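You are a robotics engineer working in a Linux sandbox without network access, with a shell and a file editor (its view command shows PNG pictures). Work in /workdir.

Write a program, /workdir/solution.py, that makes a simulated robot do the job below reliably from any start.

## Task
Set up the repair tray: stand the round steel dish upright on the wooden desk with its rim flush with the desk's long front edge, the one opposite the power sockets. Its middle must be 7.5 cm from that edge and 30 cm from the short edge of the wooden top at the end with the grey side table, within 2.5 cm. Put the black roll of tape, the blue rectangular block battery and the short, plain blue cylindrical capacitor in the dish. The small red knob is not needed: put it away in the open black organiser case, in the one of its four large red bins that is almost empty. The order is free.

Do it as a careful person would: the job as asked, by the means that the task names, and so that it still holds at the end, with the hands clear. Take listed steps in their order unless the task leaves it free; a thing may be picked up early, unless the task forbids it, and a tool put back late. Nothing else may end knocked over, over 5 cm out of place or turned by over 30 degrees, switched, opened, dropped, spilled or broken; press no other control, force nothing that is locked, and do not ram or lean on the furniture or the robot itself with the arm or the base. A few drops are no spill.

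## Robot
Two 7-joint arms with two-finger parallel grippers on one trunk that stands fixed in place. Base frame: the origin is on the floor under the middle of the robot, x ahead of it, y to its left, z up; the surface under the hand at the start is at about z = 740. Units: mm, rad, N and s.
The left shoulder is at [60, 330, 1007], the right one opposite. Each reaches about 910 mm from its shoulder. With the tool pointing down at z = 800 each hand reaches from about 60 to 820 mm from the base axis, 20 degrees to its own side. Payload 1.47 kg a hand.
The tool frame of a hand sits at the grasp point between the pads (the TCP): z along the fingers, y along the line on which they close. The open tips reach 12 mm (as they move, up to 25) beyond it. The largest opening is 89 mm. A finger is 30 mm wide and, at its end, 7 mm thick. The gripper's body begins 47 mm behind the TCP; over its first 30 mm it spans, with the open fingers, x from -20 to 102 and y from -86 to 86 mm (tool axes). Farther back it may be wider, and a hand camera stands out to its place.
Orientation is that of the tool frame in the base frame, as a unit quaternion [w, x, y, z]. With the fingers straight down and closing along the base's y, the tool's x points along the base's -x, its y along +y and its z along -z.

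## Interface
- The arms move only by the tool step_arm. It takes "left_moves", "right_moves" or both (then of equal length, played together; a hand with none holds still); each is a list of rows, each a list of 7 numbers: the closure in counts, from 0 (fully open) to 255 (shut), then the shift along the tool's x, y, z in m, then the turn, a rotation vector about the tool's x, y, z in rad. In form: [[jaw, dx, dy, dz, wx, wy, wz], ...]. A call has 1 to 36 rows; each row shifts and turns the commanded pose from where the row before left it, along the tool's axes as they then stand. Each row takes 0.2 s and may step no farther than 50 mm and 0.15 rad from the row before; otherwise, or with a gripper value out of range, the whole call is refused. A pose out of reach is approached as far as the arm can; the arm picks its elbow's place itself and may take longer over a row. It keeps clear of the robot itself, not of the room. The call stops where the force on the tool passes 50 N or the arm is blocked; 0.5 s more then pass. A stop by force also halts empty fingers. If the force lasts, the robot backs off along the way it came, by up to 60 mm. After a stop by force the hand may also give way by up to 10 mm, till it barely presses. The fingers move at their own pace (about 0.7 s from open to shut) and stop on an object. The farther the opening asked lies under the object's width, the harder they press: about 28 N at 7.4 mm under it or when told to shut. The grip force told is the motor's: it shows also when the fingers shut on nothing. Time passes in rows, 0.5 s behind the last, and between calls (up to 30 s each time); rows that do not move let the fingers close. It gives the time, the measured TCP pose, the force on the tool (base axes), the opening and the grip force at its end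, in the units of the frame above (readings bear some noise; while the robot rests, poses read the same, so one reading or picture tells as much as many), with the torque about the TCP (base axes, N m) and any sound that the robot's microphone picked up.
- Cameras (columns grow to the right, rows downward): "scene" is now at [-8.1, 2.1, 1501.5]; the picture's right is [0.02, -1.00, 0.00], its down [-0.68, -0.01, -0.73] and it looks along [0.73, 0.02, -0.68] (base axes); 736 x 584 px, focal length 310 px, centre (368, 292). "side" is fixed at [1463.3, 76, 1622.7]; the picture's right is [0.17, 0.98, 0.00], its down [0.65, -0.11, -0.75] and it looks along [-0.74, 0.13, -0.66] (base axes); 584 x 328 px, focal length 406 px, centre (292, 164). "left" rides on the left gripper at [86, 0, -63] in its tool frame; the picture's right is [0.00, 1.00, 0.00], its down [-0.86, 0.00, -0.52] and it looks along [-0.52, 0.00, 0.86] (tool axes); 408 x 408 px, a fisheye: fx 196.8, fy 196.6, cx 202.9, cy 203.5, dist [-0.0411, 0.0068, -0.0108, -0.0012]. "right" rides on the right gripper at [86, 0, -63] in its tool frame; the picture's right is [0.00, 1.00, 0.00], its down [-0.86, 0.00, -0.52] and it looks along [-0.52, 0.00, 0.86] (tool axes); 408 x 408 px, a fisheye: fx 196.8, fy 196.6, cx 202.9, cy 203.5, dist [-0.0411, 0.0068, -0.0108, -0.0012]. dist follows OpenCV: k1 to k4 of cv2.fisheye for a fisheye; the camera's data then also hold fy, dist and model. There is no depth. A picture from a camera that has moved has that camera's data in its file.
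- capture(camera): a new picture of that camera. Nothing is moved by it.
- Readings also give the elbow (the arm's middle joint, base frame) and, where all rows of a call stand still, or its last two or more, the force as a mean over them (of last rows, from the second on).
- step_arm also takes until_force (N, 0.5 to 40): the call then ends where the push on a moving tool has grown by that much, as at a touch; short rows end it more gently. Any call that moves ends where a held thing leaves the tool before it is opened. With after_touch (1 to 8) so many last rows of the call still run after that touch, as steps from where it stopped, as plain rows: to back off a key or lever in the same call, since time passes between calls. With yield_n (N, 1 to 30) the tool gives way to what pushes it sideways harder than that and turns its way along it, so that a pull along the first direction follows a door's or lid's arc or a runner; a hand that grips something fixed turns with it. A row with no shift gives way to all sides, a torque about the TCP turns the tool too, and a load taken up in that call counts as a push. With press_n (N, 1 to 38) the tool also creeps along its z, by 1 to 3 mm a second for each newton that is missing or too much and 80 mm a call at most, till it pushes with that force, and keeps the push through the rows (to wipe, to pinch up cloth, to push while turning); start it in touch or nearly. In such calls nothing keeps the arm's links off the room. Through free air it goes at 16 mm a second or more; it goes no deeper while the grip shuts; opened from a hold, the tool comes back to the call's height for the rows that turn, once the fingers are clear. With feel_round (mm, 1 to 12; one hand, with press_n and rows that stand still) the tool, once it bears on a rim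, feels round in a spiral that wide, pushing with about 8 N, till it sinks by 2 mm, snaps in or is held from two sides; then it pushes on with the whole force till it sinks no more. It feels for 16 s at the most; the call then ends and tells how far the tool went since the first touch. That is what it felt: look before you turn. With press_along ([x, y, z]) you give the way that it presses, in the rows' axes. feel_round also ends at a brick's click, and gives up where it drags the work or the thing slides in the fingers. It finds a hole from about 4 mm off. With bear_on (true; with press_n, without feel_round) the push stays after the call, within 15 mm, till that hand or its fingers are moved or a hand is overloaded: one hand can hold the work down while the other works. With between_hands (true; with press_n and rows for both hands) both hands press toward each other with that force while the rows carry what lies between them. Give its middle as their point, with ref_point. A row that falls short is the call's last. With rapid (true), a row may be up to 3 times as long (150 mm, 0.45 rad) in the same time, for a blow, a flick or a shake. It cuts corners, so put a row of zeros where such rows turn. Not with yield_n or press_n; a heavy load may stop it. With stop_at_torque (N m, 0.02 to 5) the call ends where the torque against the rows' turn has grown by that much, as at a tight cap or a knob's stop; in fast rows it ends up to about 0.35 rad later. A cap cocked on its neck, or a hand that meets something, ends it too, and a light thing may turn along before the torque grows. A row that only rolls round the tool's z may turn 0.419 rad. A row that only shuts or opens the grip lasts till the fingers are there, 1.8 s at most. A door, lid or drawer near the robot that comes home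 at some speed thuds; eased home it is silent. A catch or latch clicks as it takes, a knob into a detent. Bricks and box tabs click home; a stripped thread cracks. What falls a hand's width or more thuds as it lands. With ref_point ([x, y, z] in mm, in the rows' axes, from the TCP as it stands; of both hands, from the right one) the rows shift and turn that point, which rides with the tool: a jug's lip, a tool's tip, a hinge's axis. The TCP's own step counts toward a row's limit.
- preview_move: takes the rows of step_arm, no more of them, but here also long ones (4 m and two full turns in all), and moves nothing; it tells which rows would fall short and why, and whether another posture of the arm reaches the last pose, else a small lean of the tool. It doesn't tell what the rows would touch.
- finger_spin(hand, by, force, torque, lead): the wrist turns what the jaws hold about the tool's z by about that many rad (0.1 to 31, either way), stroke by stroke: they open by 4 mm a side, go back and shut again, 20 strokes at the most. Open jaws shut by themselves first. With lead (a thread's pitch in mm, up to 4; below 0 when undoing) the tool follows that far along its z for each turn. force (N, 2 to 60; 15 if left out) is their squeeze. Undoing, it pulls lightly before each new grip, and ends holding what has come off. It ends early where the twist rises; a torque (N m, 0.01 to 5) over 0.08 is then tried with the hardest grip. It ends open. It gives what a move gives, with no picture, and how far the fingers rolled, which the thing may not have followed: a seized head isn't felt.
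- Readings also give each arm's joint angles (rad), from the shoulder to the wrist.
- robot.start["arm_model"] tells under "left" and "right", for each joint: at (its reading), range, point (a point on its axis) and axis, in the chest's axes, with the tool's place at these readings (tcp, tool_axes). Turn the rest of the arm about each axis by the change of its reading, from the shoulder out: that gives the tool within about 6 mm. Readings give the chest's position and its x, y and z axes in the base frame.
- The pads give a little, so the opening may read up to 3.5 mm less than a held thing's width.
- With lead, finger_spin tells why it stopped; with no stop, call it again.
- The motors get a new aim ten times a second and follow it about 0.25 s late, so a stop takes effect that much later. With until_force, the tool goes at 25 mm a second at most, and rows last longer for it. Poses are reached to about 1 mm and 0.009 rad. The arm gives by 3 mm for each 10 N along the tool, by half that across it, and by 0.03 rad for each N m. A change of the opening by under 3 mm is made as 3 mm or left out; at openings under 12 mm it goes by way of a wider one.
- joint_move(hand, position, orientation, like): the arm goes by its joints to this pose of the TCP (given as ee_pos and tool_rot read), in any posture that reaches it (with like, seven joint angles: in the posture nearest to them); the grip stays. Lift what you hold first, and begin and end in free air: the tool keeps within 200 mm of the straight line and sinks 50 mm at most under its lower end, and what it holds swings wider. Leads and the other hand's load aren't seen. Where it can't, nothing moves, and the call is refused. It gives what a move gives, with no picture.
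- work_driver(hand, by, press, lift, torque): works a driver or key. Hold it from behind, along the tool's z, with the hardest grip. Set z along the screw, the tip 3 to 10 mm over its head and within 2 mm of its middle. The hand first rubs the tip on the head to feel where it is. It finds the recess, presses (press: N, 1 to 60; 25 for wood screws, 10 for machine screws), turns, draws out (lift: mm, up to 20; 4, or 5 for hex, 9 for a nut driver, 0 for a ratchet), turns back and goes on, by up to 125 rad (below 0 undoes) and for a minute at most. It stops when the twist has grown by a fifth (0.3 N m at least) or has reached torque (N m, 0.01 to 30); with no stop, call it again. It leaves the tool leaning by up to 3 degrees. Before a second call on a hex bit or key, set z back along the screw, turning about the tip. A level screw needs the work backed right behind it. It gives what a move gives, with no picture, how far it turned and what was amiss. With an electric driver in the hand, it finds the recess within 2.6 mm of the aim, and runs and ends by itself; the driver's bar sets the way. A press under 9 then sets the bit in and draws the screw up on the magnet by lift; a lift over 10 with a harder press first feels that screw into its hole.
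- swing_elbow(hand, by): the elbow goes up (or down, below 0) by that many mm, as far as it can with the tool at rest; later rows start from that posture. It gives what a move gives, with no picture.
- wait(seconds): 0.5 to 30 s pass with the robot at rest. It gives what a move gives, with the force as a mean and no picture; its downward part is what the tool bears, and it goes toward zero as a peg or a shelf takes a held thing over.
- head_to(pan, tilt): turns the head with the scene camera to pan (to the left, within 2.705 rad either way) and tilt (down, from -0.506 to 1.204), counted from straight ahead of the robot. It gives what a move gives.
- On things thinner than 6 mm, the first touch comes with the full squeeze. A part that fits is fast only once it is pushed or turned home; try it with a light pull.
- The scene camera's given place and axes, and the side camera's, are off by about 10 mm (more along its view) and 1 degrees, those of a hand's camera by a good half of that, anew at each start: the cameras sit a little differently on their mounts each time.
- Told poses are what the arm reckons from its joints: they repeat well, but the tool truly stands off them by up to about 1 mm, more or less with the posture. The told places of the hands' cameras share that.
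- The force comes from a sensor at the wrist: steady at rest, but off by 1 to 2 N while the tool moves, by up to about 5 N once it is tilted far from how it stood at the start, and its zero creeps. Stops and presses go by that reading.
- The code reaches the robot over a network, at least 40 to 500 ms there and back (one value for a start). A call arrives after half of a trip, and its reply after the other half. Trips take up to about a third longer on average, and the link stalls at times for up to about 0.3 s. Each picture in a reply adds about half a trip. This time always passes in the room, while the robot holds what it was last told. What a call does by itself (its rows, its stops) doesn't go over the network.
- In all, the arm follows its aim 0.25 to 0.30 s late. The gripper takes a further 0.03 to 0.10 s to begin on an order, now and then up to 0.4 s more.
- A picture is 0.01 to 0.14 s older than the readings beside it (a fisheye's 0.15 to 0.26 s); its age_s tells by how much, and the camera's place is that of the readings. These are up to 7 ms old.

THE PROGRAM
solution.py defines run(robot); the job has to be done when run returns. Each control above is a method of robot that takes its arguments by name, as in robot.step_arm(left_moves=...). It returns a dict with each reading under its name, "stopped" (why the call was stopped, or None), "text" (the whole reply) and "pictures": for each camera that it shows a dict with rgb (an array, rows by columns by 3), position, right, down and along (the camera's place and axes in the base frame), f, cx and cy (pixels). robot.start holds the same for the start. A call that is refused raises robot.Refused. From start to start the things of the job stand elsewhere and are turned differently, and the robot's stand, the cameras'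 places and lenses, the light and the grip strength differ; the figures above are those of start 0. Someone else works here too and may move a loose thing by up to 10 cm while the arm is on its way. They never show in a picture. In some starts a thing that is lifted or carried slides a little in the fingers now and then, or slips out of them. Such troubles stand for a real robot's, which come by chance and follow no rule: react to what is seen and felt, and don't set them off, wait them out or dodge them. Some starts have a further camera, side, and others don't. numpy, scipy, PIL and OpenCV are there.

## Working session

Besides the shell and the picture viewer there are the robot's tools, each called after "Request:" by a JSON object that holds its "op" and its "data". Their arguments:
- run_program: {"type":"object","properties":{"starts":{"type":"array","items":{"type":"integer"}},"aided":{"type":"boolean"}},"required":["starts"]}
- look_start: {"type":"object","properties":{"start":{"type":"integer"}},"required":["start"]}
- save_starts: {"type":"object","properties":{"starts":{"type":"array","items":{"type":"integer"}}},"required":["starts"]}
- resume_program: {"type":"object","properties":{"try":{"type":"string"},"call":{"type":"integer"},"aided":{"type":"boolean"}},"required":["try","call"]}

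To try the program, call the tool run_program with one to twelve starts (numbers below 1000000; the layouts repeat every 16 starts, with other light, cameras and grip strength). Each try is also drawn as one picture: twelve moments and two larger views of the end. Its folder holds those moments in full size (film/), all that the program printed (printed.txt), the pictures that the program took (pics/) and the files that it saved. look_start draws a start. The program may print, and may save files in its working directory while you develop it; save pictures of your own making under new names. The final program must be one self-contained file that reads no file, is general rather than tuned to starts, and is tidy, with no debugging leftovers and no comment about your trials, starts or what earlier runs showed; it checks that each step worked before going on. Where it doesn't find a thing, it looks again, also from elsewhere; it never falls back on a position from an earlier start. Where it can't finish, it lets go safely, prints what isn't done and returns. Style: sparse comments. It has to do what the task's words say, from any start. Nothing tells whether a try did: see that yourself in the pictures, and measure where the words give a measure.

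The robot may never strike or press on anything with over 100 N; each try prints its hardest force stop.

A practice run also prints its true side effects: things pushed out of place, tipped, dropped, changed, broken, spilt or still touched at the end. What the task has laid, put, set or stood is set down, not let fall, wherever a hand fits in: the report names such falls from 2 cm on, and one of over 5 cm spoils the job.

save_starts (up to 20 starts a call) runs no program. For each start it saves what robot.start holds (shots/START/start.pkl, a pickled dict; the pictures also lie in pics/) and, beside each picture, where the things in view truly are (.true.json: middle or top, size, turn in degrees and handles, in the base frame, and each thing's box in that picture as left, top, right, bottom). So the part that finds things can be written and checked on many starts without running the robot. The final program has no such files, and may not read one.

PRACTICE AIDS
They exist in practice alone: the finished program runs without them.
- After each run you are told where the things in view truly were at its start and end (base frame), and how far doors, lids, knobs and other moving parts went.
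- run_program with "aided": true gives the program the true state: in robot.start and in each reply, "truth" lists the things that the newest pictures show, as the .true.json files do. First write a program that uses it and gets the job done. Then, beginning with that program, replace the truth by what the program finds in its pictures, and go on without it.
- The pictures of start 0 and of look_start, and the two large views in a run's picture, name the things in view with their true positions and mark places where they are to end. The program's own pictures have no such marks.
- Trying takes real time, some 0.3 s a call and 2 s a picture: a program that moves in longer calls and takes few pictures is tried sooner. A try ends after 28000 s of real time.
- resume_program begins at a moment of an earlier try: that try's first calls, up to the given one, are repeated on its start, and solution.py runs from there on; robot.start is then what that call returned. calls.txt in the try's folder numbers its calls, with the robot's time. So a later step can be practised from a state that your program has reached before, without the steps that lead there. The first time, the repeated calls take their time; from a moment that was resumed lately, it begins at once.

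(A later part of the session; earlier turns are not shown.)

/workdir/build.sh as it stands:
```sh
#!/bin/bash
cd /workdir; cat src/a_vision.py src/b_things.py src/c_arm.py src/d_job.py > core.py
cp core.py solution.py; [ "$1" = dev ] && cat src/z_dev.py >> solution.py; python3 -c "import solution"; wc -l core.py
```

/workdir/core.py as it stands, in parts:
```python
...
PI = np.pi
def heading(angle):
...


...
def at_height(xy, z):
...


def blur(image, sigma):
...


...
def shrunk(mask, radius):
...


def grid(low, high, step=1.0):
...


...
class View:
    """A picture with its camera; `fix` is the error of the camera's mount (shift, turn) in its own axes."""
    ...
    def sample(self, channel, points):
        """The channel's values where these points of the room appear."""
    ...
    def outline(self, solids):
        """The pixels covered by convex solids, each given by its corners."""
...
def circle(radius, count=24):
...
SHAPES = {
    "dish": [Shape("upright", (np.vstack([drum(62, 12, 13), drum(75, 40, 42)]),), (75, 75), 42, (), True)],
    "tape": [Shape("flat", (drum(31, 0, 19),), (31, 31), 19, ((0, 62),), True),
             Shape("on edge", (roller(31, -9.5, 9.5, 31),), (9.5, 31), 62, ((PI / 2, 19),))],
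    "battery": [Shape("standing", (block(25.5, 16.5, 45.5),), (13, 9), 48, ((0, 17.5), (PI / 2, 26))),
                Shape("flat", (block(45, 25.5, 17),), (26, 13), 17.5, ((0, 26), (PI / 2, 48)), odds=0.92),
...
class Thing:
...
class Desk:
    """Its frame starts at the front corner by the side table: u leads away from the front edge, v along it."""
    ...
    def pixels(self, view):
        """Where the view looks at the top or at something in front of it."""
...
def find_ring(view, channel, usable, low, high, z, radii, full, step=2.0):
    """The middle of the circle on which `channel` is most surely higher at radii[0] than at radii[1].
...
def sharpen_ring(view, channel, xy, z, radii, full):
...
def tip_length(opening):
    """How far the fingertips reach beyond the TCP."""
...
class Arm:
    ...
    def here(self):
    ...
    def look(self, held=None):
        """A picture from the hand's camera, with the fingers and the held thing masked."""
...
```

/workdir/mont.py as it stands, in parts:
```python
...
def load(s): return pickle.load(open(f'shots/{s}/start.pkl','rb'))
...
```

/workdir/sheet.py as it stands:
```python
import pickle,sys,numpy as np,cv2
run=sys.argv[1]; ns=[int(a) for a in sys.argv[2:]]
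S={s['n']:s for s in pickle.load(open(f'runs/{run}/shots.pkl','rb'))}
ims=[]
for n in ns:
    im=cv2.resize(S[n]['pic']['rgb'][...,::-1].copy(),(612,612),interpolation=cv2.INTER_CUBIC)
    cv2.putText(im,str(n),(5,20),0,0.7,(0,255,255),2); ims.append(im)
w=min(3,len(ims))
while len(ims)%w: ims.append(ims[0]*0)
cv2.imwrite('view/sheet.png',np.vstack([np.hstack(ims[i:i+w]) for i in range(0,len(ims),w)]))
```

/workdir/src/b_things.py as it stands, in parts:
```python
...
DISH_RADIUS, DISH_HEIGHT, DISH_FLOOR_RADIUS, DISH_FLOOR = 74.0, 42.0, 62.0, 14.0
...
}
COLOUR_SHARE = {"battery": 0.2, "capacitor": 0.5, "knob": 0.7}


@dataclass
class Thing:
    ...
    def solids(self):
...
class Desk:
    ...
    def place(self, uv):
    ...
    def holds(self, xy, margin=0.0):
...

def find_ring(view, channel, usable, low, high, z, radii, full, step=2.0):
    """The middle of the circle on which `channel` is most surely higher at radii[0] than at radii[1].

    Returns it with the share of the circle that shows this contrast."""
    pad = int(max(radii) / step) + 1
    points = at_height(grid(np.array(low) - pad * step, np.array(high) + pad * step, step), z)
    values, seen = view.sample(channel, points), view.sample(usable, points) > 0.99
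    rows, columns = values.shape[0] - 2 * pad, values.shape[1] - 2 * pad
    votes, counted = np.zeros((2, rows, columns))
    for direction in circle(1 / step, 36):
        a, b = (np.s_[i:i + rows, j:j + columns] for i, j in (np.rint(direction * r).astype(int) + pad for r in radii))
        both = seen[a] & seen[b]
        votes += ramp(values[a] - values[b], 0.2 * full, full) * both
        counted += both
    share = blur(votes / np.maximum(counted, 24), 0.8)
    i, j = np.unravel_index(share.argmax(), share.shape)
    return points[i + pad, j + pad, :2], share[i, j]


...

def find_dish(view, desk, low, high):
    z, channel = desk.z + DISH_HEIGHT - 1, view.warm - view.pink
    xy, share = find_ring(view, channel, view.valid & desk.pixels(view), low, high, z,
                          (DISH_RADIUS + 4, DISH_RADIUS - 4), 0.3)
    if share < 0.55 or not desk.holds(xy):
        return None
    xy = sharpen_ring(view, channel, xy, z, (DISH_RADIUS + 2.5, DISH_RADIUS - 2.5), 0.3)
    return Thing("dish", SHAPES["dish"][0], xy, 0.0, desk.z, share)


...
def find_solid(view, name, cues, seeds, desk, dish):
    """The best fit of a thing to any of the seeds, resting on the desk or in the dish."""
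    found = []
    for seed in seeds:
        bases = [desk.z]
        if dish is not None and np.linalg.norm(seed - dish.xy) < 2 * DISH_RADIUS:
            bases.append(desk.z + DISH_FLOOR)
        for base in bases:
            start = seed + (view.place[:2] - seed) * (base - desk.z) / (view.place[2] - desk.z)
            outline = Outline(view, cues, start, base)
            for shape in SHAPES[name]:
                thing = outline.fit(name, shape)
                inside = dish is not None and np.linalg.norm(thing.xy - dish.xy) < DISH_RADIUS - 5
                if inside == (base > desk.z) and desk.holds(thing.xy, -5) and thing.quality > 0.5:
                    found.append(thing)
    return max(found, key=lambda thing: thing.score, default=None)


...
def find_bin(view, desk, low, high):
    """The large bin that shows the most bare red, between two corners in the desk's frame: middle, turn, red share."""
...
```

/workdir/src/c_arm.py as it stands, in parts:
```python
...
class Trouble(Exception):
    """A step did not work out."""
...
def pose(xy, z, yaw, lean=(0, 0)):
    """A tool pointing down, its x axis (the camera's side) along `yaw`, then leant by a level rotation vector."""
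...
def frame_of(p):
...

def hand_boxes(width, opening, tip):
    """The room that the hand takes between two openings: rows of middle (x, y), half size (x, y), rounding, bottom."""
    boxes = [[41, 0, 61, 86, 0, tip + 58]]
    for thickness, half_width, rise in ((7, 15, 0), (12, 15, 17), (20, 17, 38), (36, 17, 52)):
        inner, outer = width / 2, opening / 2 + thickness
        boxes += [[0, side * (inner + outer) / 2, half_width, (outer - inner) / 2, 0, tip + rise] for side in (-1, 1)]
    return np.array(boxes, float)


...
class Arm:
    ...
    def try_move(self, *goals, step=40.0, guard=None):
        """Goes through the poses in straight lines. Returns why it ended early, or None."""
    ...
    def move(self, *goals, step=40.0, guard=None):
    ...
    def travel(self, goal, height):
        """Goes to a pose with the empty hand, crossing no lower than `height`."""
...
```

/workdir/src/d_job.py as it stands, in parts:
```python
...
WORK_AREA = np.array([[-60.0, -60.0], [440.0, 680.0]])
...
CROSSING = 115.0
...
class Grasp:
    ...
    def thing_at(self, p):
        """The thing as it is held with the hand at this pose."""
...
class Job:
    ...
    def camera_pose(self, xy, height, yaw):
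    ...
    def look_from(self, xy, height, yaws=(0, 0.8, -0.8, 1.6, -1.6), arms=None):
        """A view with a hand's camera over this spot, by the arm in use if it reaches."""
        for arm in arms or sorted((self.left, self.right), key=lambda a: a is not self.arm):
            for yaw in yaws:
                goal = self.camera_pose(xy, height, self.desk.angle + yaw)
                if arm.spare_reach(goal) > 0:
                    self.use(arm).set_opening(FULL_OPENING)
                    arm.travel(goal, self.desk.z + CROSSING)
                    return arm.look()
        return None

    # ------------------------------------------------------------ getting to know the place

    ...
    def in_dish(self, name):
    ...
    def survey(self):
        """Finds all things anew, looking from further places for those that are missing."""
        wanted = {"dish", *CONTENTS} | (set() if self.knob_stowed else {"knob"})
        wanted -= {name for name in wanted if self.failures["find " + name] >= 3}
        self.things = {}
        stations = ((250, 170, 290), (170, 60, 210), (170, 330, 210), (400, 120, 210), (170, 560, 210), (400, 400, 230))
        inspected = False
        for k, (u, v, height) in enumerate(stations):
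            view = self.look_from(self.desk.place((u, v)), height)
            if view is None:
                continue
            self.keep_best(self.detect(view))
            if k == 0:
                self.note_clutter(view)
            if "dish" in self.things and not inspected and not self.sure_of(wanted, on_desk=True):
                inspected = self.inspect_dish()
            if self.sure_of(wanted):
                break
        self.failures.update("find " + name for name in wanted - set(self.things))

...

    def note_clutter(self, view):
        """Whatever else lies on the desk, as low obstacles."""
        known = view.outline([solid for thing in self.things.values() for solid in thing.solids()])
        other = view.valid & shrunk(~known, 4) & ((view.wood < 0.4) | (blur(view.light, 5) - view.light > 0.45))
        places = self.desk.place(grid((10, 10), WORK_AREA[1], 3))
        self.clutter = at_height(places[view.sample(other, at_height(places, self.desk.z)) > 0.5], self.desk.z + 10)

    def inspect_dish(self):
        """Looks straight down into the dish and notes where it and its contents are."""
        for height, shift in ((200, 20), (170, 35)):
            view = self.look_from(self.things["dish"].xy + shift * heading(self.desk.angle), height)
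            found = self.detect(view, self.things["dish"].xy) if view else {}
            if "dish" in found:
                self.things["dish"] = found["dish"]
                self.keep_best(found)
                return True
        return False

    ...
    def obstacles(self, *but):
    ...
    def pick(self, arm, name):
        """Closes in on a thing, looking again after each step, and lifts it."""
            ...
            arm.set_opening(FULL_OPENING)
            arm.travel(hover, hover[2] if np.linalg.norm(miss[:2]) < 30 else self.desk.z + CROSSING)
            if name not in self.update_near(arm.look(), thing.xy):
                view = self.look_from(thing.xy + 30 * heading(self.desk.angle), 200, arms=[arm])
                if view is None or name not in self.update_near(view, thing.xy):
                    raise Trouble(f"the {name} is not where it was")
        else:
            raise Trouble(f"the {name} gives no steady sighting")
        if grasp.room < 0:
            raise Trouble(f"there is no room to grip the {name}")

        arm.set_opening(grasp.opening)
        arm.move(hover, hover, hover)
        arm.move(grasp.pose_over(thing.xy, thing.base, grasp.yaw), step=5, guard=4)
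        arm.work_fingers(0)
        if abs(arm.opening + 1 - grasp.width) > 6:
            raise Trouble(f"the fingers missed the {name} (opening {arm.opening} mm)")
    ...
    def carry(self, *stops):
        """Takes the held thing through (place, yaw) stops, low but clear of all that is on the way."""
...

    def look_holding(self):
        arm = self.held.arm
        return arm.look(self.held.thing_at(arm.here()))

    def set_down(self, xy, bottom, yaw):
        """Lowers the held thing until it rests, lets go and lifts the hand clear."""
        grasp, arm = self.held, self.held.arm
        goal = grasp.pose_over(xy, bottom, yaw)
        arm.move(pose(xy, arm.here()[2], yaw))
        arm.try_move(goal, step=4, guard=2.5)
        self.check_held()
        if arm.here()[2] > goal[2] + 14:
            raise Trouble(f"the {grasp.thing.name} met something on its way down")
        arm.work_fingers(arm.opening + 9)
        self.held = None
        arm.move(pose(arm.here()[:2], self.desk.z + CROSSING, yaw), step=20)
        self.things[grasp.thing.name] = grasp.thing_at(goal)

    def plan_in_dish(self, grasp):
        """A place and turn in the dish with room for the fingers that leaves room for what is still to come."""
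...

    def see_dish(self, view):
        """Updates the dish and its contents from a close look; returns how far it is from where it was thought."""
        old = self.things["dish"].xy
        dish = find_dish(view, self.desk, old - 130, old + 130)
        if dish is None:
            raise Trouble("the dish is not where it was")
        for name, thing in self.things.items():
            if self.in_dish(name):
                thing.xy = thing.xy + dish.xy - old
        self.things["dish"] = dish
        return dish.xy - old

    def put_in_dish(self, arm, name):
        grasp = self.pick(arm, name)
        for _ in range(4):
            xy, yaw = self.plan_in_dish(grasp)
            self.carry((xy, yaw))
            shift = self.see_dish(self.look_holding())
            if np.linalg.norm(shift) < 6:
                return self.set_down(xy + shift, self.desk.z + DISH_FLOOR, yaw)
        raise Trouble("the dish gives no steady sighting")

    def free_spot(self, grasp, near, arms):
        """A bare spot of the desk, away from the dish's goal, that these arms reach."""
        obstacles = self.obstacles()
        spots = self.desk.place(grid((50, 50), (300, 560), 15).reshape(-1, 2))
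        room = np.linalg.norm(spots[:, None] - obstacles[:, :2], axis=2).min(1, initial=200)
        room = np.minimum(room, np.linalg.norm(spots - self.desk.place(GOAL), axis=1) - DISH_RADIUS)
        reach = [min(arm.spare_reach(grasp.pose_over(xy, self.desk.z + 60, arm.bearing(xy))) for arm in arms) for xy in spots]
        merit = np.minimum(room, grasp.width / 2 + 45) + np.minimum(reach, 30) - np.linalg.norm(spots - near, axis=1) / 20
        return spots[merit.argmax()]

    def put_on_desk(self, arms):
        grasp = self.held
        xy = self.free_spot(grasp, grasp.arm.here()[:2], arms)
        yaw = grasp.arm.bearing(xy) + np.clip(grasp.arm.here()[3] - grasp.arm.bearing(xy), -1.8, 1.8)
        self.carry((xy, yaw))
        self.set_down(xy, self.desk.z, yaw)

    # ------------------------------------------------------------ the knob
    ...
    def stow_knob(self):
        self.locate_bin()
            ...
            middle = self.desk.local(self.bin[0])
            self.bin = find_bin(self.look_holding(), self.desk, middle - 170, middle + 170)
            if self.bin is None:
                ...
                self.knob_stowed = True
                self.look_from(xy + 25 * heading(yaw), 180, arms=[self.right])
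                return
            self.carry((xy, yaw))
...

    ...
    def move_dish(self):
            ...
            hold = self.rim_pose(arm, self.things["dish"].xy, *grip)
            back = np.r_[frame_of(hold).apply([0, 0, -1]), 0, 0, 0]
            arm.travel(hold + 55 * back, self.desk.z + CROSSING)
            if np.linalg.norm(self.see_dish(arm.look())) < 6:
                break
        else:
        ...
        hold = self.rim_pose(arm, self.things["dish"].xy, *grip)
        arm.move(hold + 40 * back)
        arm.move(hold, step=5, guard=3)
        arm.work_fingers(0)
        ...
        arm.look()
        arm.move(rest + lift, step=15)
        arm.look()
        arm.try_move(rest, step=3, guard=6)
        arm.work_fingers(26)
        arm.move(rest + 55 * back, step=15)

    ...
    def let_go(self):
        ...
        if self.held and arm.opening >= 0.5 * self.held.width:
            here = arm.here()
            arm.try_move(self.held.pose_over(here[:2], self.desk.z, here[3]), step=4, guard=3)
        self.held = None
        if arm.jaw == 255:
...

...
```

```bash
cd /workdir && python sheet.py 007_start1 31 118 152 155 142 59
```

```text
(no output)
```

View /workdir/view/sheet.png

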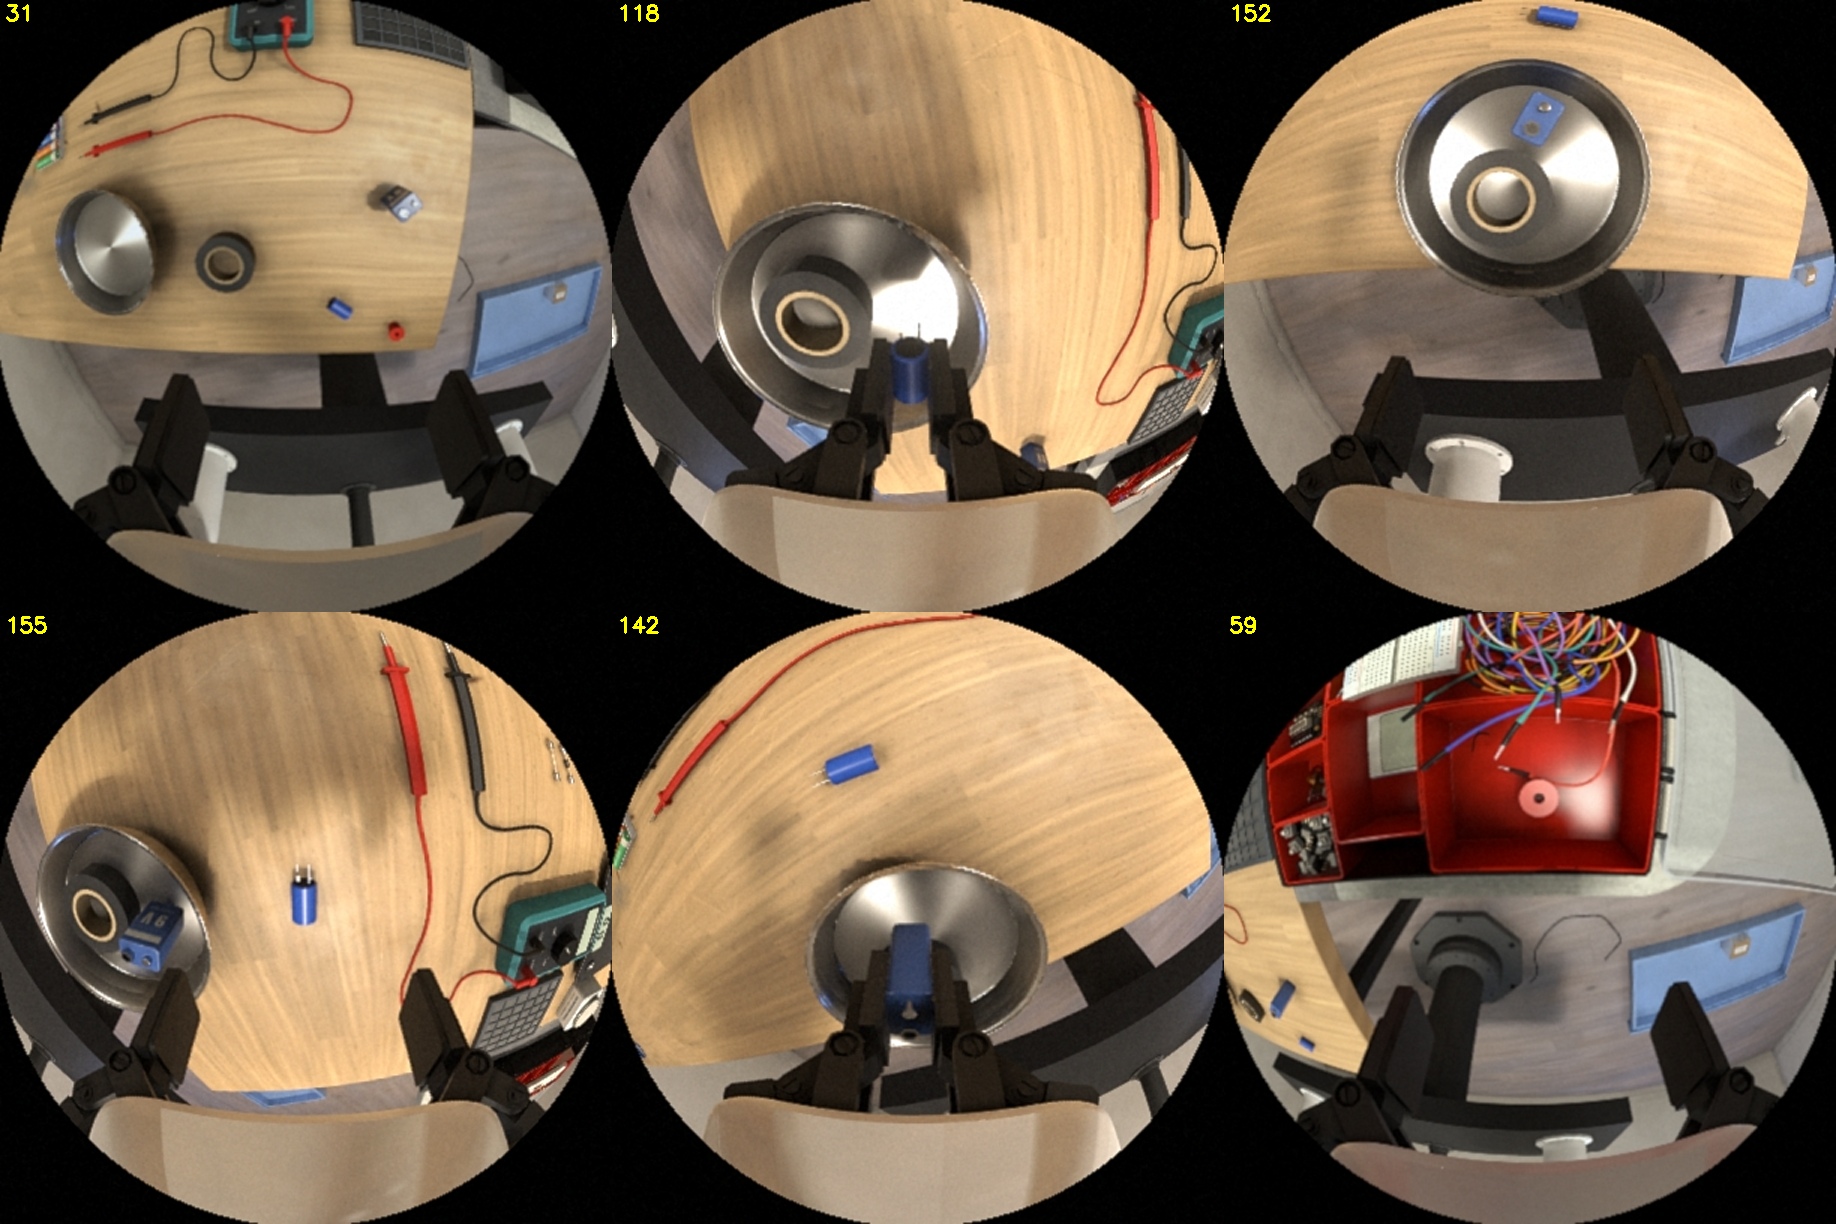

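```bash
cd /workdir && cat > ev.py <<'EOF'
import pickle,glob,sys,numpy as np,cv2
from core import *
NAMES={'dish':'steel parts dish','tape':'insulating tape','battery':'block battery','capacitor':'large capacitor','knob':'spare knob'}
def shots(run): return pickle.load(open(f'runs/{run}/shots.pkl','rb'))
def view_of(s,held=True):
    v=View(s['pic'],s['fix'])
    rd=dict(s['readings']); rd['arm_model']={h:{'point':[[60,330*(1 if h=='left' else -1),0]]} for h in('left','right')}
    arm=Arm(None,rd,s['hand']); arm.fix=s['fix']
    arm.call=lambda c,**k:{'pictures':{s['hand']:s['pic']}}
    h=None
    if s['held'] and held:
        sh=SHAPES[s['held']][0]; p=arm.here()
        t=[t for t in s['truth'] or [] if t['name']==NAMES[s['held']]]
        yaw=p[3] if s['held']=='capacitor' or arm.opening<22 else p[3]+PI/2
        h=Thing(s['held'],sh,p[:2],yaw,p[2]-max(sh.height-27,2.5)-tip_length(arm.opening))
    return arm.look(h)
def desk_of(s): return Desk(*s['desk'])
def truth_of(s): return {k:t for k,n in NAMES.items() for t in s['truth'] or [] if t['name']==n}
EOF
python - <<'EOF'
from ev import *
S={s['n']:s for s in shots('007_start1')}
ims=[]
for n in (149,31):
    s=S[n];v=view_of(s);d=desk_of(s)
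    other = v.valid & ((v.wood < 0.4) | (blur(v.light, 5) - v.light > 0.45))
    im=v.rgb[...,::-1].copy(); im2=im.copy(); im2[other]=(0,255,0)
    ims+= [im,im2]
cv2.imwrite('view/sheet.png',cv2.resize(np.hstack(ims),None,fx=1.2,fy=1.2))
EOF
```

```text
(no output)
```

View /workdir/view/sheet.png

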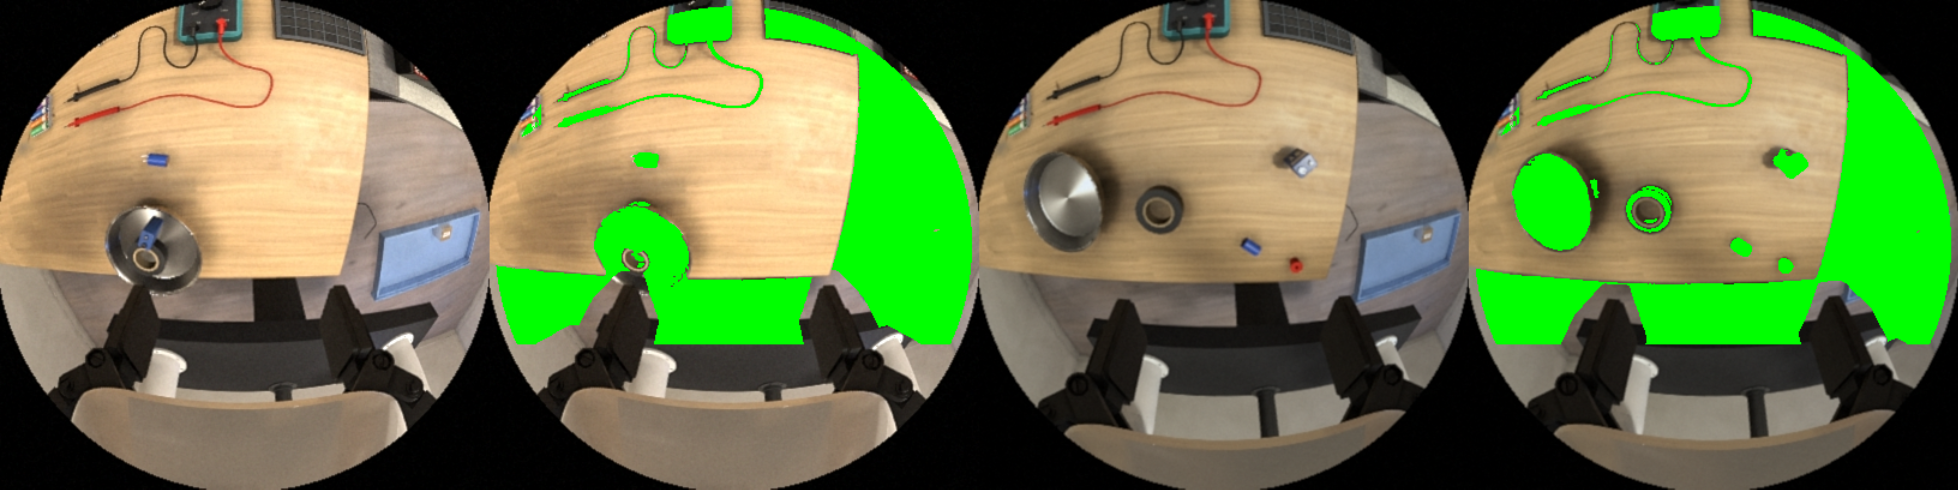

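```bash
cd /workdir && cat > ed.py <<'EOF'
def sub(path, old, new, count=1):
    path='/workdir/src/'+path
    t=open(path).read()
    assert t.count(old)>=1, (path, old)
    open(path,'w').write(t.replace(old,new,count))
def between(path, start, end, new):
    path='/workdir/src/'+path
    t=open(path).read(); a=t.index(start); b=t.index(end,a+1) if end else len(t)
    open(path,'w').write(t[:a]+new+t[b:])
EOF
cat > t_dish.py <<'EOF'
from ev import *
import core
rows=[]
for run in sorted(glob.glob('runs/*/shots.pkl')):
    run=run.split('/')[1]
    last=None
    for s in shots(run):
        if not s['fix'].any() or not s['truth']: continue
        t=truth_of(s).get('dish')
        if not t or t['centre'][2]>763: continue
        v=view_of(s);d=desk_of(s);c=np.array(t['centre'][:2])
        ch=v.warm-v.pink; z=d.z+41
        us=v.valid&d.pixels(v)
        n=(v.sample(us,at_height(circle(78,36)+c,z))>.99).sum()
        xy,q=find_ring(v,ch,us,c-130,c+130,z,(78,70),0.3)
        e=np.linalg.norm(xy-c)
        xy2=sharpen_ring(v,ch,xy,z,(76.5,71.5),0.3)
        rows.append((run,s['n'],s['who'][-1],n,round(float(q),2),round(e,1),round(np.linalg.norm(xy2-c),1)))
for r in rows:
    if (r[3]>=8 and (r[4]<0.72 or r[6]>2.5)) or (r[5]>6 and r[4]>0.4): print(*r)
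print(len(rows))
EOF
python t_dish.py
```

```text
005_start0 95 pick 10 0.4 2.0 0.3
005_start0 115 look_holding 17 0.71 2.0 0.3
005_start0 192 look_from 23 0.91 2.8 2.7
005_start0 240 look_from 23 0.93 2.8 2.8
005_start0 264 look_from 23 0.92 2.8 2.7
007_start0 65 look_holding 18 0.69 2.8 1.2
007_start0 99 pick 10 0.37 2.0 1.5
007_start0 127 pick 15 0.61 2.0 1.0
007_start1 39 look_from 9 0.32 4.5 3.8
007_start1 69 look_from 10 0.35 2.0 1.7
007_start1 72 pick 10 0.35 86.6 82.2
007_start1 112 pick 9 0.36 2.8 2.7
007_start1 118 look_holding 15 0.52 0.0 1.6
007_start1 133 look_from 25 0.84 2.0 2.6
007_start1 142 look_holding 18 0.7 2.0 1.8
007_start1 155 pick 15 0.57 0.0 0.5
007_start1 165 pick 15 0.58 0.0 0.9
007_start1 175 pick 16 0.56 0.0 0.9
007_start1 185 pick 16 0.6 0.0 0.3
007_start1 195 pick 17 0.58 0.0 0.8
007_start2 89 look_holding 16 0.67 2.8 1.4
007_start2 122 look_from 23 0.92 2.8 2.7
131
```

```bash
cd /workdir && python - <<'EOF'
from ed import *
sub('b_things.py','def find_ring(view, channel, usable, low, high, z, radii, full, step=2.0):','def find_ring(view, channel, usable, low, high, z, radii, full, step=2.0, least_seen=0.67):')
sub('b_things.py','np.maximum(counted, 24)','np.maximum(counted, 36 * least_seen)')
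between('b_things.py','def find_dish','    xy = sharpen_ring(view, channel, xy, z, (DISH','''def find_dish(view, desk, low, high, least_seen=0.6):
    """The dish, by its rim: grey steel inside, wood outside."""
    z, channel, usable = desk.z + DISH_HEIGHT - 1, view.warm - view.pink, view.valid & desk.pixels(view)
    xy, share = find_ring(view, channel, usable, low, high, z, (DISH_RADIUS + 4, DISH_RADIUS - 4), 0.3, 2.0, least_seen)
    if share < 0.65 or not desk.holds(xy):
        return None
''')
sub('b_things.py','and thing.quality > 0.5:','and thing.quality > LEAST_QUALITY[name]:')
sub('b_things.py','''"knob": 0.7}
''','''"knob": 0.7}
LEAST_QUALITY = {"battery": 0.5, "capacitor": 0.5, "knob": 0.62}
''')

between('d_job.py','    def note_clutter','    def inspect_dish','''    def note_clutter(self, view):
        """Whatever else lies on the desk, such as test leads, as low obstacles."""
        known = view.outline([solid for thing in self.things.values() for solid in thing.solids()])
        other = view.valid & shrunk(~known, 4) & ((view.wood < 0.4) | (blur(view.light, 5) - view.light > 0.45))
        places = self.desk.place(grid((10, 10), WORK_AREA[1], 3))
        taken = view.sample(other, at_height(places, self.desk.z)) > 0.5
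        labels, _ = ndimage.label(ndimage.binary_dilation(taken, iterations=2))
        long = [k + 1 for k, box in enumerate(ndimage.find_objects(labels)) if max(labels[box].shape) > 25]
        self.clutter = at_height(places[taken & np.isin(labels, long)], self.desk.z + 10)

''')
sub('d_job.py','''        inspected = False
        for k, (u, v, height) in enumerate(stations):
''','''        inspected, overview = False, None
        for u, v, height in stations:
''')
sub('d_job.py','''            if k == 0:
                self.note_clutter(view)
''','''            overview = overview or view
''')
sub('d_job.py','''        self.failures.update("find "''','''        if overview:
            self.note_clutter(overview)
        self.failures.update("find "''')
sub('d_job.py','if grasp.room < 0:','if grasp.room < -self.failures[name]:')
sub('d_job.py','''    def look_holding(self):
        arm = self.held.arm
        return arm.look(self.held.thing_at(arm.here()))
''','''    def look(self):
        return self.arm.look(self.held and self.held.thing_at(self.arm.here()))
''')
sub('d_job.py','''        arm.move(pose(xy, arm.here()[2], yaw))
        arm.try_move(goal''','''        self.carry((xy, yaw))
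        arm.try_move(goal''')
sub('d_job.py','''        self.carry((xy, yaw))
        self.set_down(xy, self.desk.z, yaw)
''','''        self.set_down(xy, self.desk.z, yaw)
''')
between('d_job.py','    def see_dish','    def free_spot','''    def see_dish(self):
        """Looks for the dish from where the hand is, else from higher up; returns how far it has shifted."""
        old = self.things["dish"].xy
        dish = find_dish(self.look(), self.desk, old - 130, old + 130, 0.42)
        if dish is None:
            yaw = self.arm.here()[3]
            self.arm.travel(self.camera_pose(old + 40 * heading(yaw), 230, yaw), self.desk.z + CROSSING)
            dish = find_dish(self.look(), self.desk, old - 130, old + 130, 0.5)
        if dish is None:
            raise Trouble("the dish is not where it was")
        for name, thing in self.things.items():
            if self.in_dish(name):
                thing.xy = thing.xy + dish.xy - old
        self.things["dish"] = dish
        return dish.xy - old

    def put_in_dish(self, arm, name):
        grasp = self.pick(arm, name)
        for _ in range(4):
            xy, yaw = self.plan_in_dish(grasp)
            self.carry((xy, yaw))
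            shift = self.see_dish()
            if np.linalg.norm(shift) < 6:
                return self.set_down(xy + shift, self.desk.z + DISH_FLOOR, yaw)
        raise Trouble("the dish gives no steady sighting")

''')
sub('d_job.py','find_bin(self.look_holding(),','find_bin(self.look(),')
sub('d_job.py','''                self.look_from(xy + 25 * heading(yaw), 180, arms=[self.right])
''','')
sub('d_job.py','self.see_dish(arm.look())','self.see_dish()')
sub('d_job.py','''        arm.move(hold + 40 * back)
''','''        arm.travel(hold + 40 * back, hold[2] + 36)
''')
sub('d_job.py','''        arm.look()
        arm.move(rest + lift, step=15)
        arm.look()
''','''        arm.move(rest + lift, step=15)
''')
sub('d_job.py','''        here = arm.here()
        arm.try_move(pose(here[:2], max(here[2], self.desk.z + CROSSING), here[3], here[4:]), step=15)
''','''        arm.try_move(backed_off(arm.here(), max(0, self.desk.z + CROSSING - arm.here()[2])), step=15)
''')
sub('c_arm.py','''def hand_boxes''','''def backed_off(p, distance):
    return p - np.r_[frame_of(p).apply([0, 0, distance]), 0, 0, 0]


def hand_boxes''')
sub('d_job.py','''            back = np.r_[frame_of(hold).apply([0, 0, -1]), 0, 0, 0]
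            arm.travel(hold + 55 * back,''','''            arm.travel(backed_off(hold, 55),''')
sub('d_job.py','arm.travel(hold + 40 * back, hold[2] + 36)','arm.move(backed_off(hold, 40))')
sub('d_job.py','arm.move(rest + 55 * back, step=15)','arm.move(backed_off(rest, 55), step=15)')
EOF
./build.sh dev
```

```text
1237 core.py
```

Request:
{"op": "run_program", "data": {"starts": [3,4,5,6,7,8], "aided": true}}

```text
start 3: the program ran to its end; ended at 245 s after 130 calls; force stops 0; side effects: none; picture: runs/008_start3/film.png
truly, at the start (base frame, mm): steel parts dish middle [510.0, 300.0, 761.0], turned -90.0 degrees; electronics desk top [600.0, 570.0, 740.0], turned -90.0 degrees; insulating tape middle [412.0, 53.0, 749.0], turned 175.0 degrees; parts dish top [510.0, 300.0, 754.0], turned -90.0 degrees; block battery middle [585.0, 148.0, 764.0], turned -4.0 degrees; large capacitor middle [540.0, 92.0, 748.0], turned -109.0 degrees; spare knob middle [386.0, -73.0, 748.0], turned -9.0 degrees; front corner bin top [740.0, -311.0, 744.0], turned -90.0 degrees
truly, at the end (base frame, mm): steel parts dish middle [425.0, 201.0, 761.0], turned -90.0 degrees; electronics desk top [600.0, 570.0, 740.0], turned -90.0 degrees; insulating tape middle [442.0, 185.0, 763.0], turned 178.0 degrees; parts dish top [425.0, 201.0, 754.0], turned -90.0 degrees; block battery middle [386.0, 197.0, 778.0], turned -7.0 degrees; large capacitor middle [424.0, 241.0, 762.0], turned -74.0 degrees; front corner bin top [740.0, -311.0, 744.0], turned -90.0 degrees; soldering iron middle [656.0, 636.0, 780.0], turned -90.0 degrees; iron stand middle [655.0, 622.0, 763.0], turned -90.0 degrees; green rechargeable cell middle [646.0, 400.0, 748.0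], turned -90.0 degrees; orange rechargeable cell middle [661.0, 400.0, 748.0], turned -90.0 degrees; cell tray middle [670.0, 400.0, 744.0], turned -90.0 degrees; blue rechargeable cell middle [676.0, 400.0, 748.0], turned -90.0 degrees; purple rechargeable cell middle [691.0, 400.0, 748.0], turned -90.0 degrees
truly, parts that move: meter dial turns from 0 (shut) to 270 (open) degrees: 0 at the start, 0 to 0 on the way, 0 at the end; front case latch turns from 0 (shut) to 178 (open) degrees: 178 at the start, 178 to 178 on the way, 178 at the end; switch plunger slides from 0 (shut) to 2 (open) mm: -0 at the start, -0 to -0 on the way, -0 at the end
Done; the dish is 1 mm from its place.

start 4: the program ran to its end; ended at 212 s after 127 calls; force stops 0; side effects: none; picture: runs/008_start4/film.png
truly, at the start (base frame, mm): steel parts dish middle [460.0, 250.0, 761.0], turned -90.0 degrees; electronics desk top [550.0, 520.0, 740.0], turned -90.0 degrees; insulating tape middle [356.0, 49.0, 749.0], turned 178.0 degrees; parts dish top [460.0, 250.0, 754.0], turned -90.0 degrees; block battery middle [593.0, -79.0, 764.0], turned 36.0 degrees; large capacitor middle [473.0, 23.0, 748.0], turned 107.0 degrees; spare knob middle [418.0, -107.0, 748.0], turned -55.0 degrees; front corner bin top [690.0, -361.0, 744.0], turned -90.0 degrees; push switch bin middle [670.0, -227.0, 765.0], turned -90.0 degrees; front case latch middle [717.0, -193.0, 765.0], turned to 178.0 degrees (shut 0.0, open 178.0); red probe middle [578.0, 235.0, 745.0], turned -90.0 degrees; brass potentiometer bin middle [710.0, -227.0, 765.0], turned -90.0 degrees; red test lead middle [590.0, 56.0, 746.0]; display bin middle [710.0, -281.0, 765.0], turned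 -90.0 degrees; new carbon filter middle [715.0, -82.0, 745.0], turned -90.0 degrees; black probe middle [620.0, 235.0, 745.0], turned -90.0 degrees
truly, at the end (base frame, mm): steel parts dish middle [375.0, 152.0, 761.0], turned -91.0 degrees; electronics desk top [550.0, 520.0, 740.0], turned -90.0 degrees; insulating tape middle [391.0, 137.0, 763.0], turned 178.0 degrees; parts dish top [375.0, 152.0, 754.0], turned -91.0 degrees; block battery middle [389.0, 187.0, 778.0], turned 97.0 degrees; large capacitor middle [341.0, 168.0, 762.0], turned 151.0 degrees; spare knob middle [680.0, -360.0, 753.0], turned -86.0 degrees; front corner bin top [690.0, -361.0, 744.0], turned -90.0 degrees; soldering iron middle [606.0, 586.0, 780.0], turned -90.0 degrees; iron stand middle [605.0, 572.0, 763.0], turned -90.0 degrees; green rechargeable cell middle [596.0, 350.0, 748.0], turned -90.0 degrees; orange rechargeable cell middle [611.0, 350.0, 748.0], turned -90.0 degrees; tin of brass wool middle [690.0, 565.0, 755.0], turned -90.0 degrees; blue rechargeable cell middle [626.0, 350.0, 748.0], turned -90.0 degrees; cell tray middle [620.0, 350.0, 744.0], turned -90.0 degrees; blinker kit board middle [670.0, 415.0, 746.0], turned -90.0 degrees
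truly, parts that move: front case latch turns from 0 (shut) to 178 (open) degrees: 178 at the start, 178 to 178 on the way, 178 at the end; meter dial turns from 0 (shut) to 270 (open) degrees: 0 at the start, 0 to 0 on the way, 0 at the end; switch plunger slides from 0 (shut) to 2 (open) mm: -0 at the start, -0 to -0 on the way, -0 at the end
Done; the dish is 2 mm from its place.

start 5: the program ran to its end; ended at 229 s after 126 calls; force stops 0; side effects: none; picture: runs/008_start5/film.png
truly, at the start (base frame, mm): steel parts dish middle [460.0, 300.0, 761.0], turned -90.0 degrees; electronics desk top [550.0, 570.0, 740.0], turned -90.0 degrees; insulating tape middle [384.0, 90.0, 749.0], turned -61.0 degrees; parts dish top [460.0, 300.0, 754.0], turned -90.0 degrees; block battery middle [411.0, -8.0, 764.0], turned 19.0 degrees; large capacitor middle [538.0, 69.0, 748.0], turned -45.0 degrees; spare knob middle [517.0, 114.0, 748.0], turned -158.0 degrees; front corner bin top [690.0, -311.0, 744.0], turned -90.0 degrees; green rechargeable cell middle [596.0, 400.0, 748.0], turned -90.0 degrees; orange rechargeable cell middle [611.0, 400.0, 748.0], turned -90.0 degrees; blue rechargeable cell middle [626.0, 400.0, 748.0], turned -90.0 degrees; cell tray middle [620.0, 400.0, 744.0], turned -90.0 degrees; purple rechargeable cell middle [641.0, 400.0, 748.0], turned -90.0 degrees; red probe middle [578.0, 285.0, 745.0], turned -90.0 degrees; black probe middle [620.0, 285.0, 745.0], turned -90.0 degrees; blinker kit board middle [670.0, 465.0, 746.0], turned -90.0 degrees
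truly, at the end (base frame, mm): steel parts dish middle [376.0, 203.0, 761.0], turned -89.0 degrees; electronics desk top [550.0, 570.0, 740.0], turned -90.0 degrees; insulating tape middle [393.0, 188.0, 763.0], turned -60.0 degrees; parts dish top [376.0, 203.0, 754.0], turned -89.0 degrees; block battery middle [338.0, 197.0, 778.0], turned 5.0 degrees; large capacitor middle [367.0, 238.0, 762.0], turned -63.0 degrees; spare knob middle [683.0, -311.0, 753.0], turned 99.0 degrees; front corner bin top [690.0, -311.0, 744.0], turned -90.0 degrees; soldering iron middle [606.0, 636.0, 780.0], turned -90.0 degrees; iron stand middle [605.0, 622.0, 763.0], turned -90.0 degrees; green rechargeable cell middle [596.0, 400.0, 748.0], turned -90.0 degrees; orange rechargeable cell middle [611.0, 400.0, 748.0], turned -90.0 degrees; blue rechargeable cell middle [626.0, 400.0, 748.0], turned -90.0 degrees; cell tray middle [620.0, 400.0, 744.0], turned -90.0 degrees; purple rechargeable cell middle [641.0, 400.0, 748.0], turned -90.0 degrees; blinker kit board middle [670.0, 465.0, 746.0], turned -90.0 degrees
truly, parts that move: meter dial turns from 0 (shut) to 270 (open) degrees: 0 at the start, 0 to 0 on the way, 0 at the end; front case latch turns from 0 (shut) to 178 (open) degrees: 178 at the start, 178 to 178 on the way, 178 at the end; switch plunger slides from 0 (shut) to 2 (open) mm: -0 at the start, -0 to -0 on the way, -0 at the end
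Done; the dish is 2 mm from its place.

start 6: the program ran to its end; ended at 224 s after 126 calls; force stops 0; side effects: none; picture: runs/008_start6/film.png
truly, at the start (base frame, mm): steel parts dish middle [510.0, 350.0, 761.0], turned -90.0 degrees; electronics desk top [600.0, 620.0, 740.0], turned -90.0 degrees; insulating tape middle [396.0, 112.0, 749.0], turned -106.0 degrees; parts dish top [510.0, 350.0, 754.0], turned -90.0 degrees; block battery middle [431.0, 40.0, 764.0], turned 137.0 degrees; large capacitor middle [519.0, 93.0, 748.0], turned 157.0 degrees; spare knob middle [360.0, 11.0, 748.0], turned -137.0 degrees; front corner bin top [740.0, -261.0, 744.0], turned -90.0 degrees; red probe middle [628.0, 335.0, 745.0], turned -90.0 degrees; red test lead middle [640.0, 156.0, 746.0]; black probe middle [670.0, 335.0, 745.0], turned -90.0 degrees; push switch bin middle [720.0, -127.0, 765.0], turned -90.0 degrees; green rechargeable cell middle [646.0, 450.0, 748.0], turned -90.0 degrees; orange rechargeable cell middle [661.0, 450.0, 748.0], turned -90.0 degrees; blue rechargeable cell middle [676.0, 450.0, 748.0], turned -90.0 degrees; cell tray middle [670.0, 450.0, 744.0], turned -90.0 degrees
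truly, at the end (base frame, mm): steel parts dish middle [426.0, 252.0, 761.0], turned -89.0 degrees; electronics desk top [600.0, 620.0, 740.0], turned -90.0 degrees; insulating tape middle [413.0, 269.0, 763.0], turned -107.0 degrees; parts dish top [426.0, 252.0, 754.0], turned -89.0 degrees; block battery middle [417.0, 217.0, 778.0], turned 102.0 degrees; large capacitor middle [459.0, 232.0, 762.0], turned 152.0 degrees; spare knob middle [730.0, -260.0, 753.0], turned 179.0 degrees; front corner bin top [740.0, -261.0, 744.0], turned -90.0 degrees; green rechargeable cell middle [646.0, 450.0, 748.0], turned -90.0 degrees; soldering iron middle [656.0, 686.0, 780.0], turned -90.0 degrees; orange rechargeable cell middle [661.0, 450.0, 748.0], turned -90.0 degrees; iron stand middle [655.0, 672.0, 763.0], turned -90.0 degrees; cell tray middle [670.0, 450.0, 744.0], turned -90.0 degrees; blue rechargeable cell middle [676.0, 450.0, 748.0], turned -90.0 degrees; purple rechargeable cell middle [691.0, 450.0, 748.0], turned -90.0 degrees; red probe middle [628.0, 335.0, 745.0], turned -90.0 degrees
truly, parts that move: meter dial turns from 0 (shut) to 270 (open) degrees: 0 at the start, 0 to 0 on the way, 0 at the end; switch plunger slides from 0 (shut) to 2 (open) mm: -0 at the start, -0 to -0 on the way, -0 at the end
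Done; the dish is 3 mm from its place.

start 7: the program ran to its end; ended at 252 s after 127 calls; force stops 0; side effects: none; picture: runs/008_start7/film.png
truly, at the start (base frame, mm): steel parts dish middle [510.0, 350.0, 761.0], turned -90.0 degrees; electronics desk top [600.0, 620.0, 740.0], turned -90.0 degrees; insulating tape middle [409.0, 187.0, 749.0], turned 146.0 degrees; parts dish top [510.0, 350.0, 754.0], turned -90.0 degrees; block battery middle [427.0, 28.0, 764.0], turned -134.0 degrees; large capacitor middle [557.0, 139.0, 748.0], turned -19.0 degrees; spare knob middle [471.0, 98.0, 748.0], turned -157.0 degrees; front corner bin top [740.0, -261.0, 744.0], turned -90.0 degrees; red test lead middle [640.0, 156.0, 746.0]; push switch bin middle [720.0, -127.0, 765.0], turned -90.0 degrees; front case latch middle [767.0, -93.0, 765.0], turned to 178.0 degrees (shut 0.0, open 178.0); brass potentiometer bin middle [760.0, -127.0, 765.0], turned -90.0 degrees; new carbon filter middle [765.0, 18.0, 745.0], turned -90.0 degrees; meter dial middle [760.0, 155.0, 778.0], turned to 0.0 degrees (shut 0.0, open 270.0); display bin middle [760.0, -181.0, 765.0], turned -90.0 degrees; stepper driver board middle [800.0, -120.0, 764.0], turned -89.0 degrees
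truly, at the end (base frame, mm): steel parts dish middle [425.0, 251.0, 761.0], turned -86.0 degrees; electronics desk top [600.0, 620.0, 740.0], turned -90.0 degrees; insulating tape middle [403.0, 257.0, 763.0], turned 144.0 degrees; parts dish top [425.0, 251.0, 754.0], turned -86.0 degrees; block battery middle [438.0, 215.0, 778.0], turned 133.0 degrees; large capacitor middle [459.0, 271.0, 762.0], turned 6.0 degrees; spare knob middle [732.0, -261.0, 753.0], turned 157.0 degrees; front corner bin top [740.0, -261.0, 744.0], turned -90.0 degrees; green rechargeable cell middle [646.0, 450.0, 748.0], turned -90.0 degrees; soldering iron middle [656.0, 686.0, 780.0], turned -90.0 degrees; orange rechargeable cell middle [661.0, 450.0, 748.0], turned -90.0 degrees; iron stand middle [655.0, 672.0, 763.0], turned -90.0 degrees; cell tray middle [670.0, 450.0, 744.0], turned -90.0 degrees; blue rechargeable cell middle [676.0, 450.0, 748.0], turned -90.0 degrees; purple rechargeable cell middle [691.0, 450.0, 748.0], turned -90.0 degrees; red probe middle [628.0, 335.0, 745.0], turned -90.0 degrees
truly, parts that move: front case latch turns from 0 (shut) to 178 (open) degrees: 178 at the start, 178 to 178 on the way, 178 at the end; meter dial turns from 0 (shut) to 270 (open) degrees: 0 at the start, 0 to 0 on the way, 0 at the end; switch plunger slides from 0 (shut) to 2 (open) mm: -0 at the start, -0 to -0 on the way, -0 at the end
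Done; the dish is 2 mm from its place.

start 8: the program ran to its end; ended at 227 s after 125 calls; force stops 0; side effects: none; picture: runs/008_start8/film.png
truly, at the start (base frame, mm): steel parts dish middle [510.0, 250.0, 761.0], turned -90.0 degrees; electronics desk top [600.0, 520.0, 740.0], turned -90.0 degrees; insulating tape middle [400.0, -13.0, 749.0], turned -32.0 degrees; parts dish top [510.0, 250.0, 754.0], turned -90.0 degrees; block battery middle [562.0, 18.0, 764.0], turned -77.0 degrees; large capacitor middle [576.0, 142.0, 748.0], turned 178.0 degrees; spare knob middle [475.0, 46.0, 748.0], turned -123.0 degrees; front corner bin top [740.0, -361.0, 744.0], turned -90.0 degrees; red probe middle [628.0, 235.0, 745.0], turned -90.0 degrees; black probe middle [670.0, 235.0, 745.0], turned -90.0 degrees; green rechargeable cell middle [646.0, 350.0, 748.0], turned -90.0 degrees; orange rechargeable cell middle [661.0, 350.0, 748.0], turned -90.0 degrees; blue rechargeable cell middle [676.0, 350.0, 748.0], turned -90.0 degrees; cell tray middle [670.0, 350.0, 744.0], turned -90.0 degrees; purple rechargeable cell middle [691.0, 350.0, 748.0], turned -90.0 degrees; red test lead middle [640.0, 56.0, 746.0]
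truly, at the end (base frame, mm): steel parts dish middle [425.0, 151.0, 761.0], turned -90.0 degrees; electronics desk top [600.0, 520.0, 740.0], turned -90.0 degrees; insulating tape middle [440.0, 137.0, 763.0], turned -27.0 degrees; parts dish top [425.0, 151.0, 754.0], turned -90.0 degrees; block battery middle [432.0, 188.0, 778.0], turned -81.0 degrees; large capacitor middle [391.0, 170.0, 762.0], turned 140.0 degrees; spare knob middle [730.0, -359.0, 753.0], turned -168.0 degrees; front corner bin top [740.0, -361.0, 744.0], turned -90.0 degrees; soldering iron middle [656.0, 586.0, 780.0], turned -90.0 degrees; iron stand middle [655.0, 572.0, 763.0], turned -90.0 degrees; green rechargeable cell middle [646.0, 350.0, 748.0], turned -90.0 degrees; orange rechargeable cell middle [661.0, 350.0, 748.0], turned -90.0 degrees
truly, parts that move: meter dial turns from 0 (shut) to 270 (open) degrees: 0 at the start, 0 to 0 on the way, 0 at the end; switch plunger slides from 0 (shut) to 2 (open) mm: -0 at the start, -0 to -0 on the way, -0 at the end
Done; the dish is 2 mm from its place.
```

```bash
cd /workdir && cat > chk.py <<'EOF'
import sys,re,glob
for f in sorted(g for a in sys.argv[1:] for g in glob.glob(f'runs/{a}*/log.txt')):
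    L=open(f).read().split('\n'); out=[]; last={}; n=0
    for l in L:
        m=re.match(r'\s+#(\d+)',l)
        if m: n=m.group(1)
        if l.startswith('!') and not re.match(r'! (pick|see_dish)',l): out.append(f'#{n} {l[:110]}')
        if 'SOUND' in l: out.append(f'#{n} '+l[l.index('SOUND'):][:80])
        for name,pos in re.findall(r'\[(dish|tape|battery|capacitor|knob) ([-\d,]+ t\d+)\]',l): last[name]=pos
        if l.startswith(('  find_things','  see_dish')):
            for t in re.findall(r'([a-z]{4}(?:\([a-z ]+\))?)@([-\d,]+) q([\d.]+) e([\d.]+)(?:/(-?\d+)deg)?',l):
                if float(t[3])>(7 if t[0]=='capa' else 4.5) or '(' in t[0]: out.append(f'#{n} {t[0]}@{t[1]} q{t[2]} e{t[3]}')
        m=re.search(r'F\[(.*?)\]',l)
        if m and max(abs(float(x)) for x in m.group(1).split(','))>6: out.append(f'#{n} F {m.group(1)}')
        m=re.search(r'pick .* room(-?[\d.]+)',l)
        if m and float(m.group(1))<5: out.append(f'#{n}{l}')
    print(f.split('/')[1],'knob',last.get('knob'),'|','; '.join(out))
EOF
python chk.py 008
```

```text
008_start3 knob 731,-311,754 t12 | #75 batt(flat)@592,162,740 q0.91 e15.7; #91 capa(standing)@533,95,740 q0.74 e1.8; #126 batt(flat)@372,188,754 q0.68 e16.3; #129 batt(flat)@368,191,754 q0.87 e19.1
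008_start4 knob 680,-359,753 t0 | 
008_start5 knob 683,-310,753 t1 | #103 batt(flat)@327,201,754 q0.84 e12.3; #106 batt(flat)@320,190,754 q0.88 e19.4; #112  pick left capacitor w16 o36 room0.9; #122 batt(flat)@326,201,754 q0.84 e13.0; #125 batt(flat)@319,190,754 q0.89 e20.1
008_start6 knob 731,-259,754 t1 | #122 batt(on edge)@406,222,754 q0.87 e12.6; #125 batt(on edge)@412,205,754 q0.85 e13.0
008_start7 knob 732,-261,753 t0 | #125 batt(on edge)@440,203,753 q0.74 e11.8
008_start8 knob 730,-359,753 t1 | #70 batt(on edge)@568,30,740 q0.82 e13.7
```

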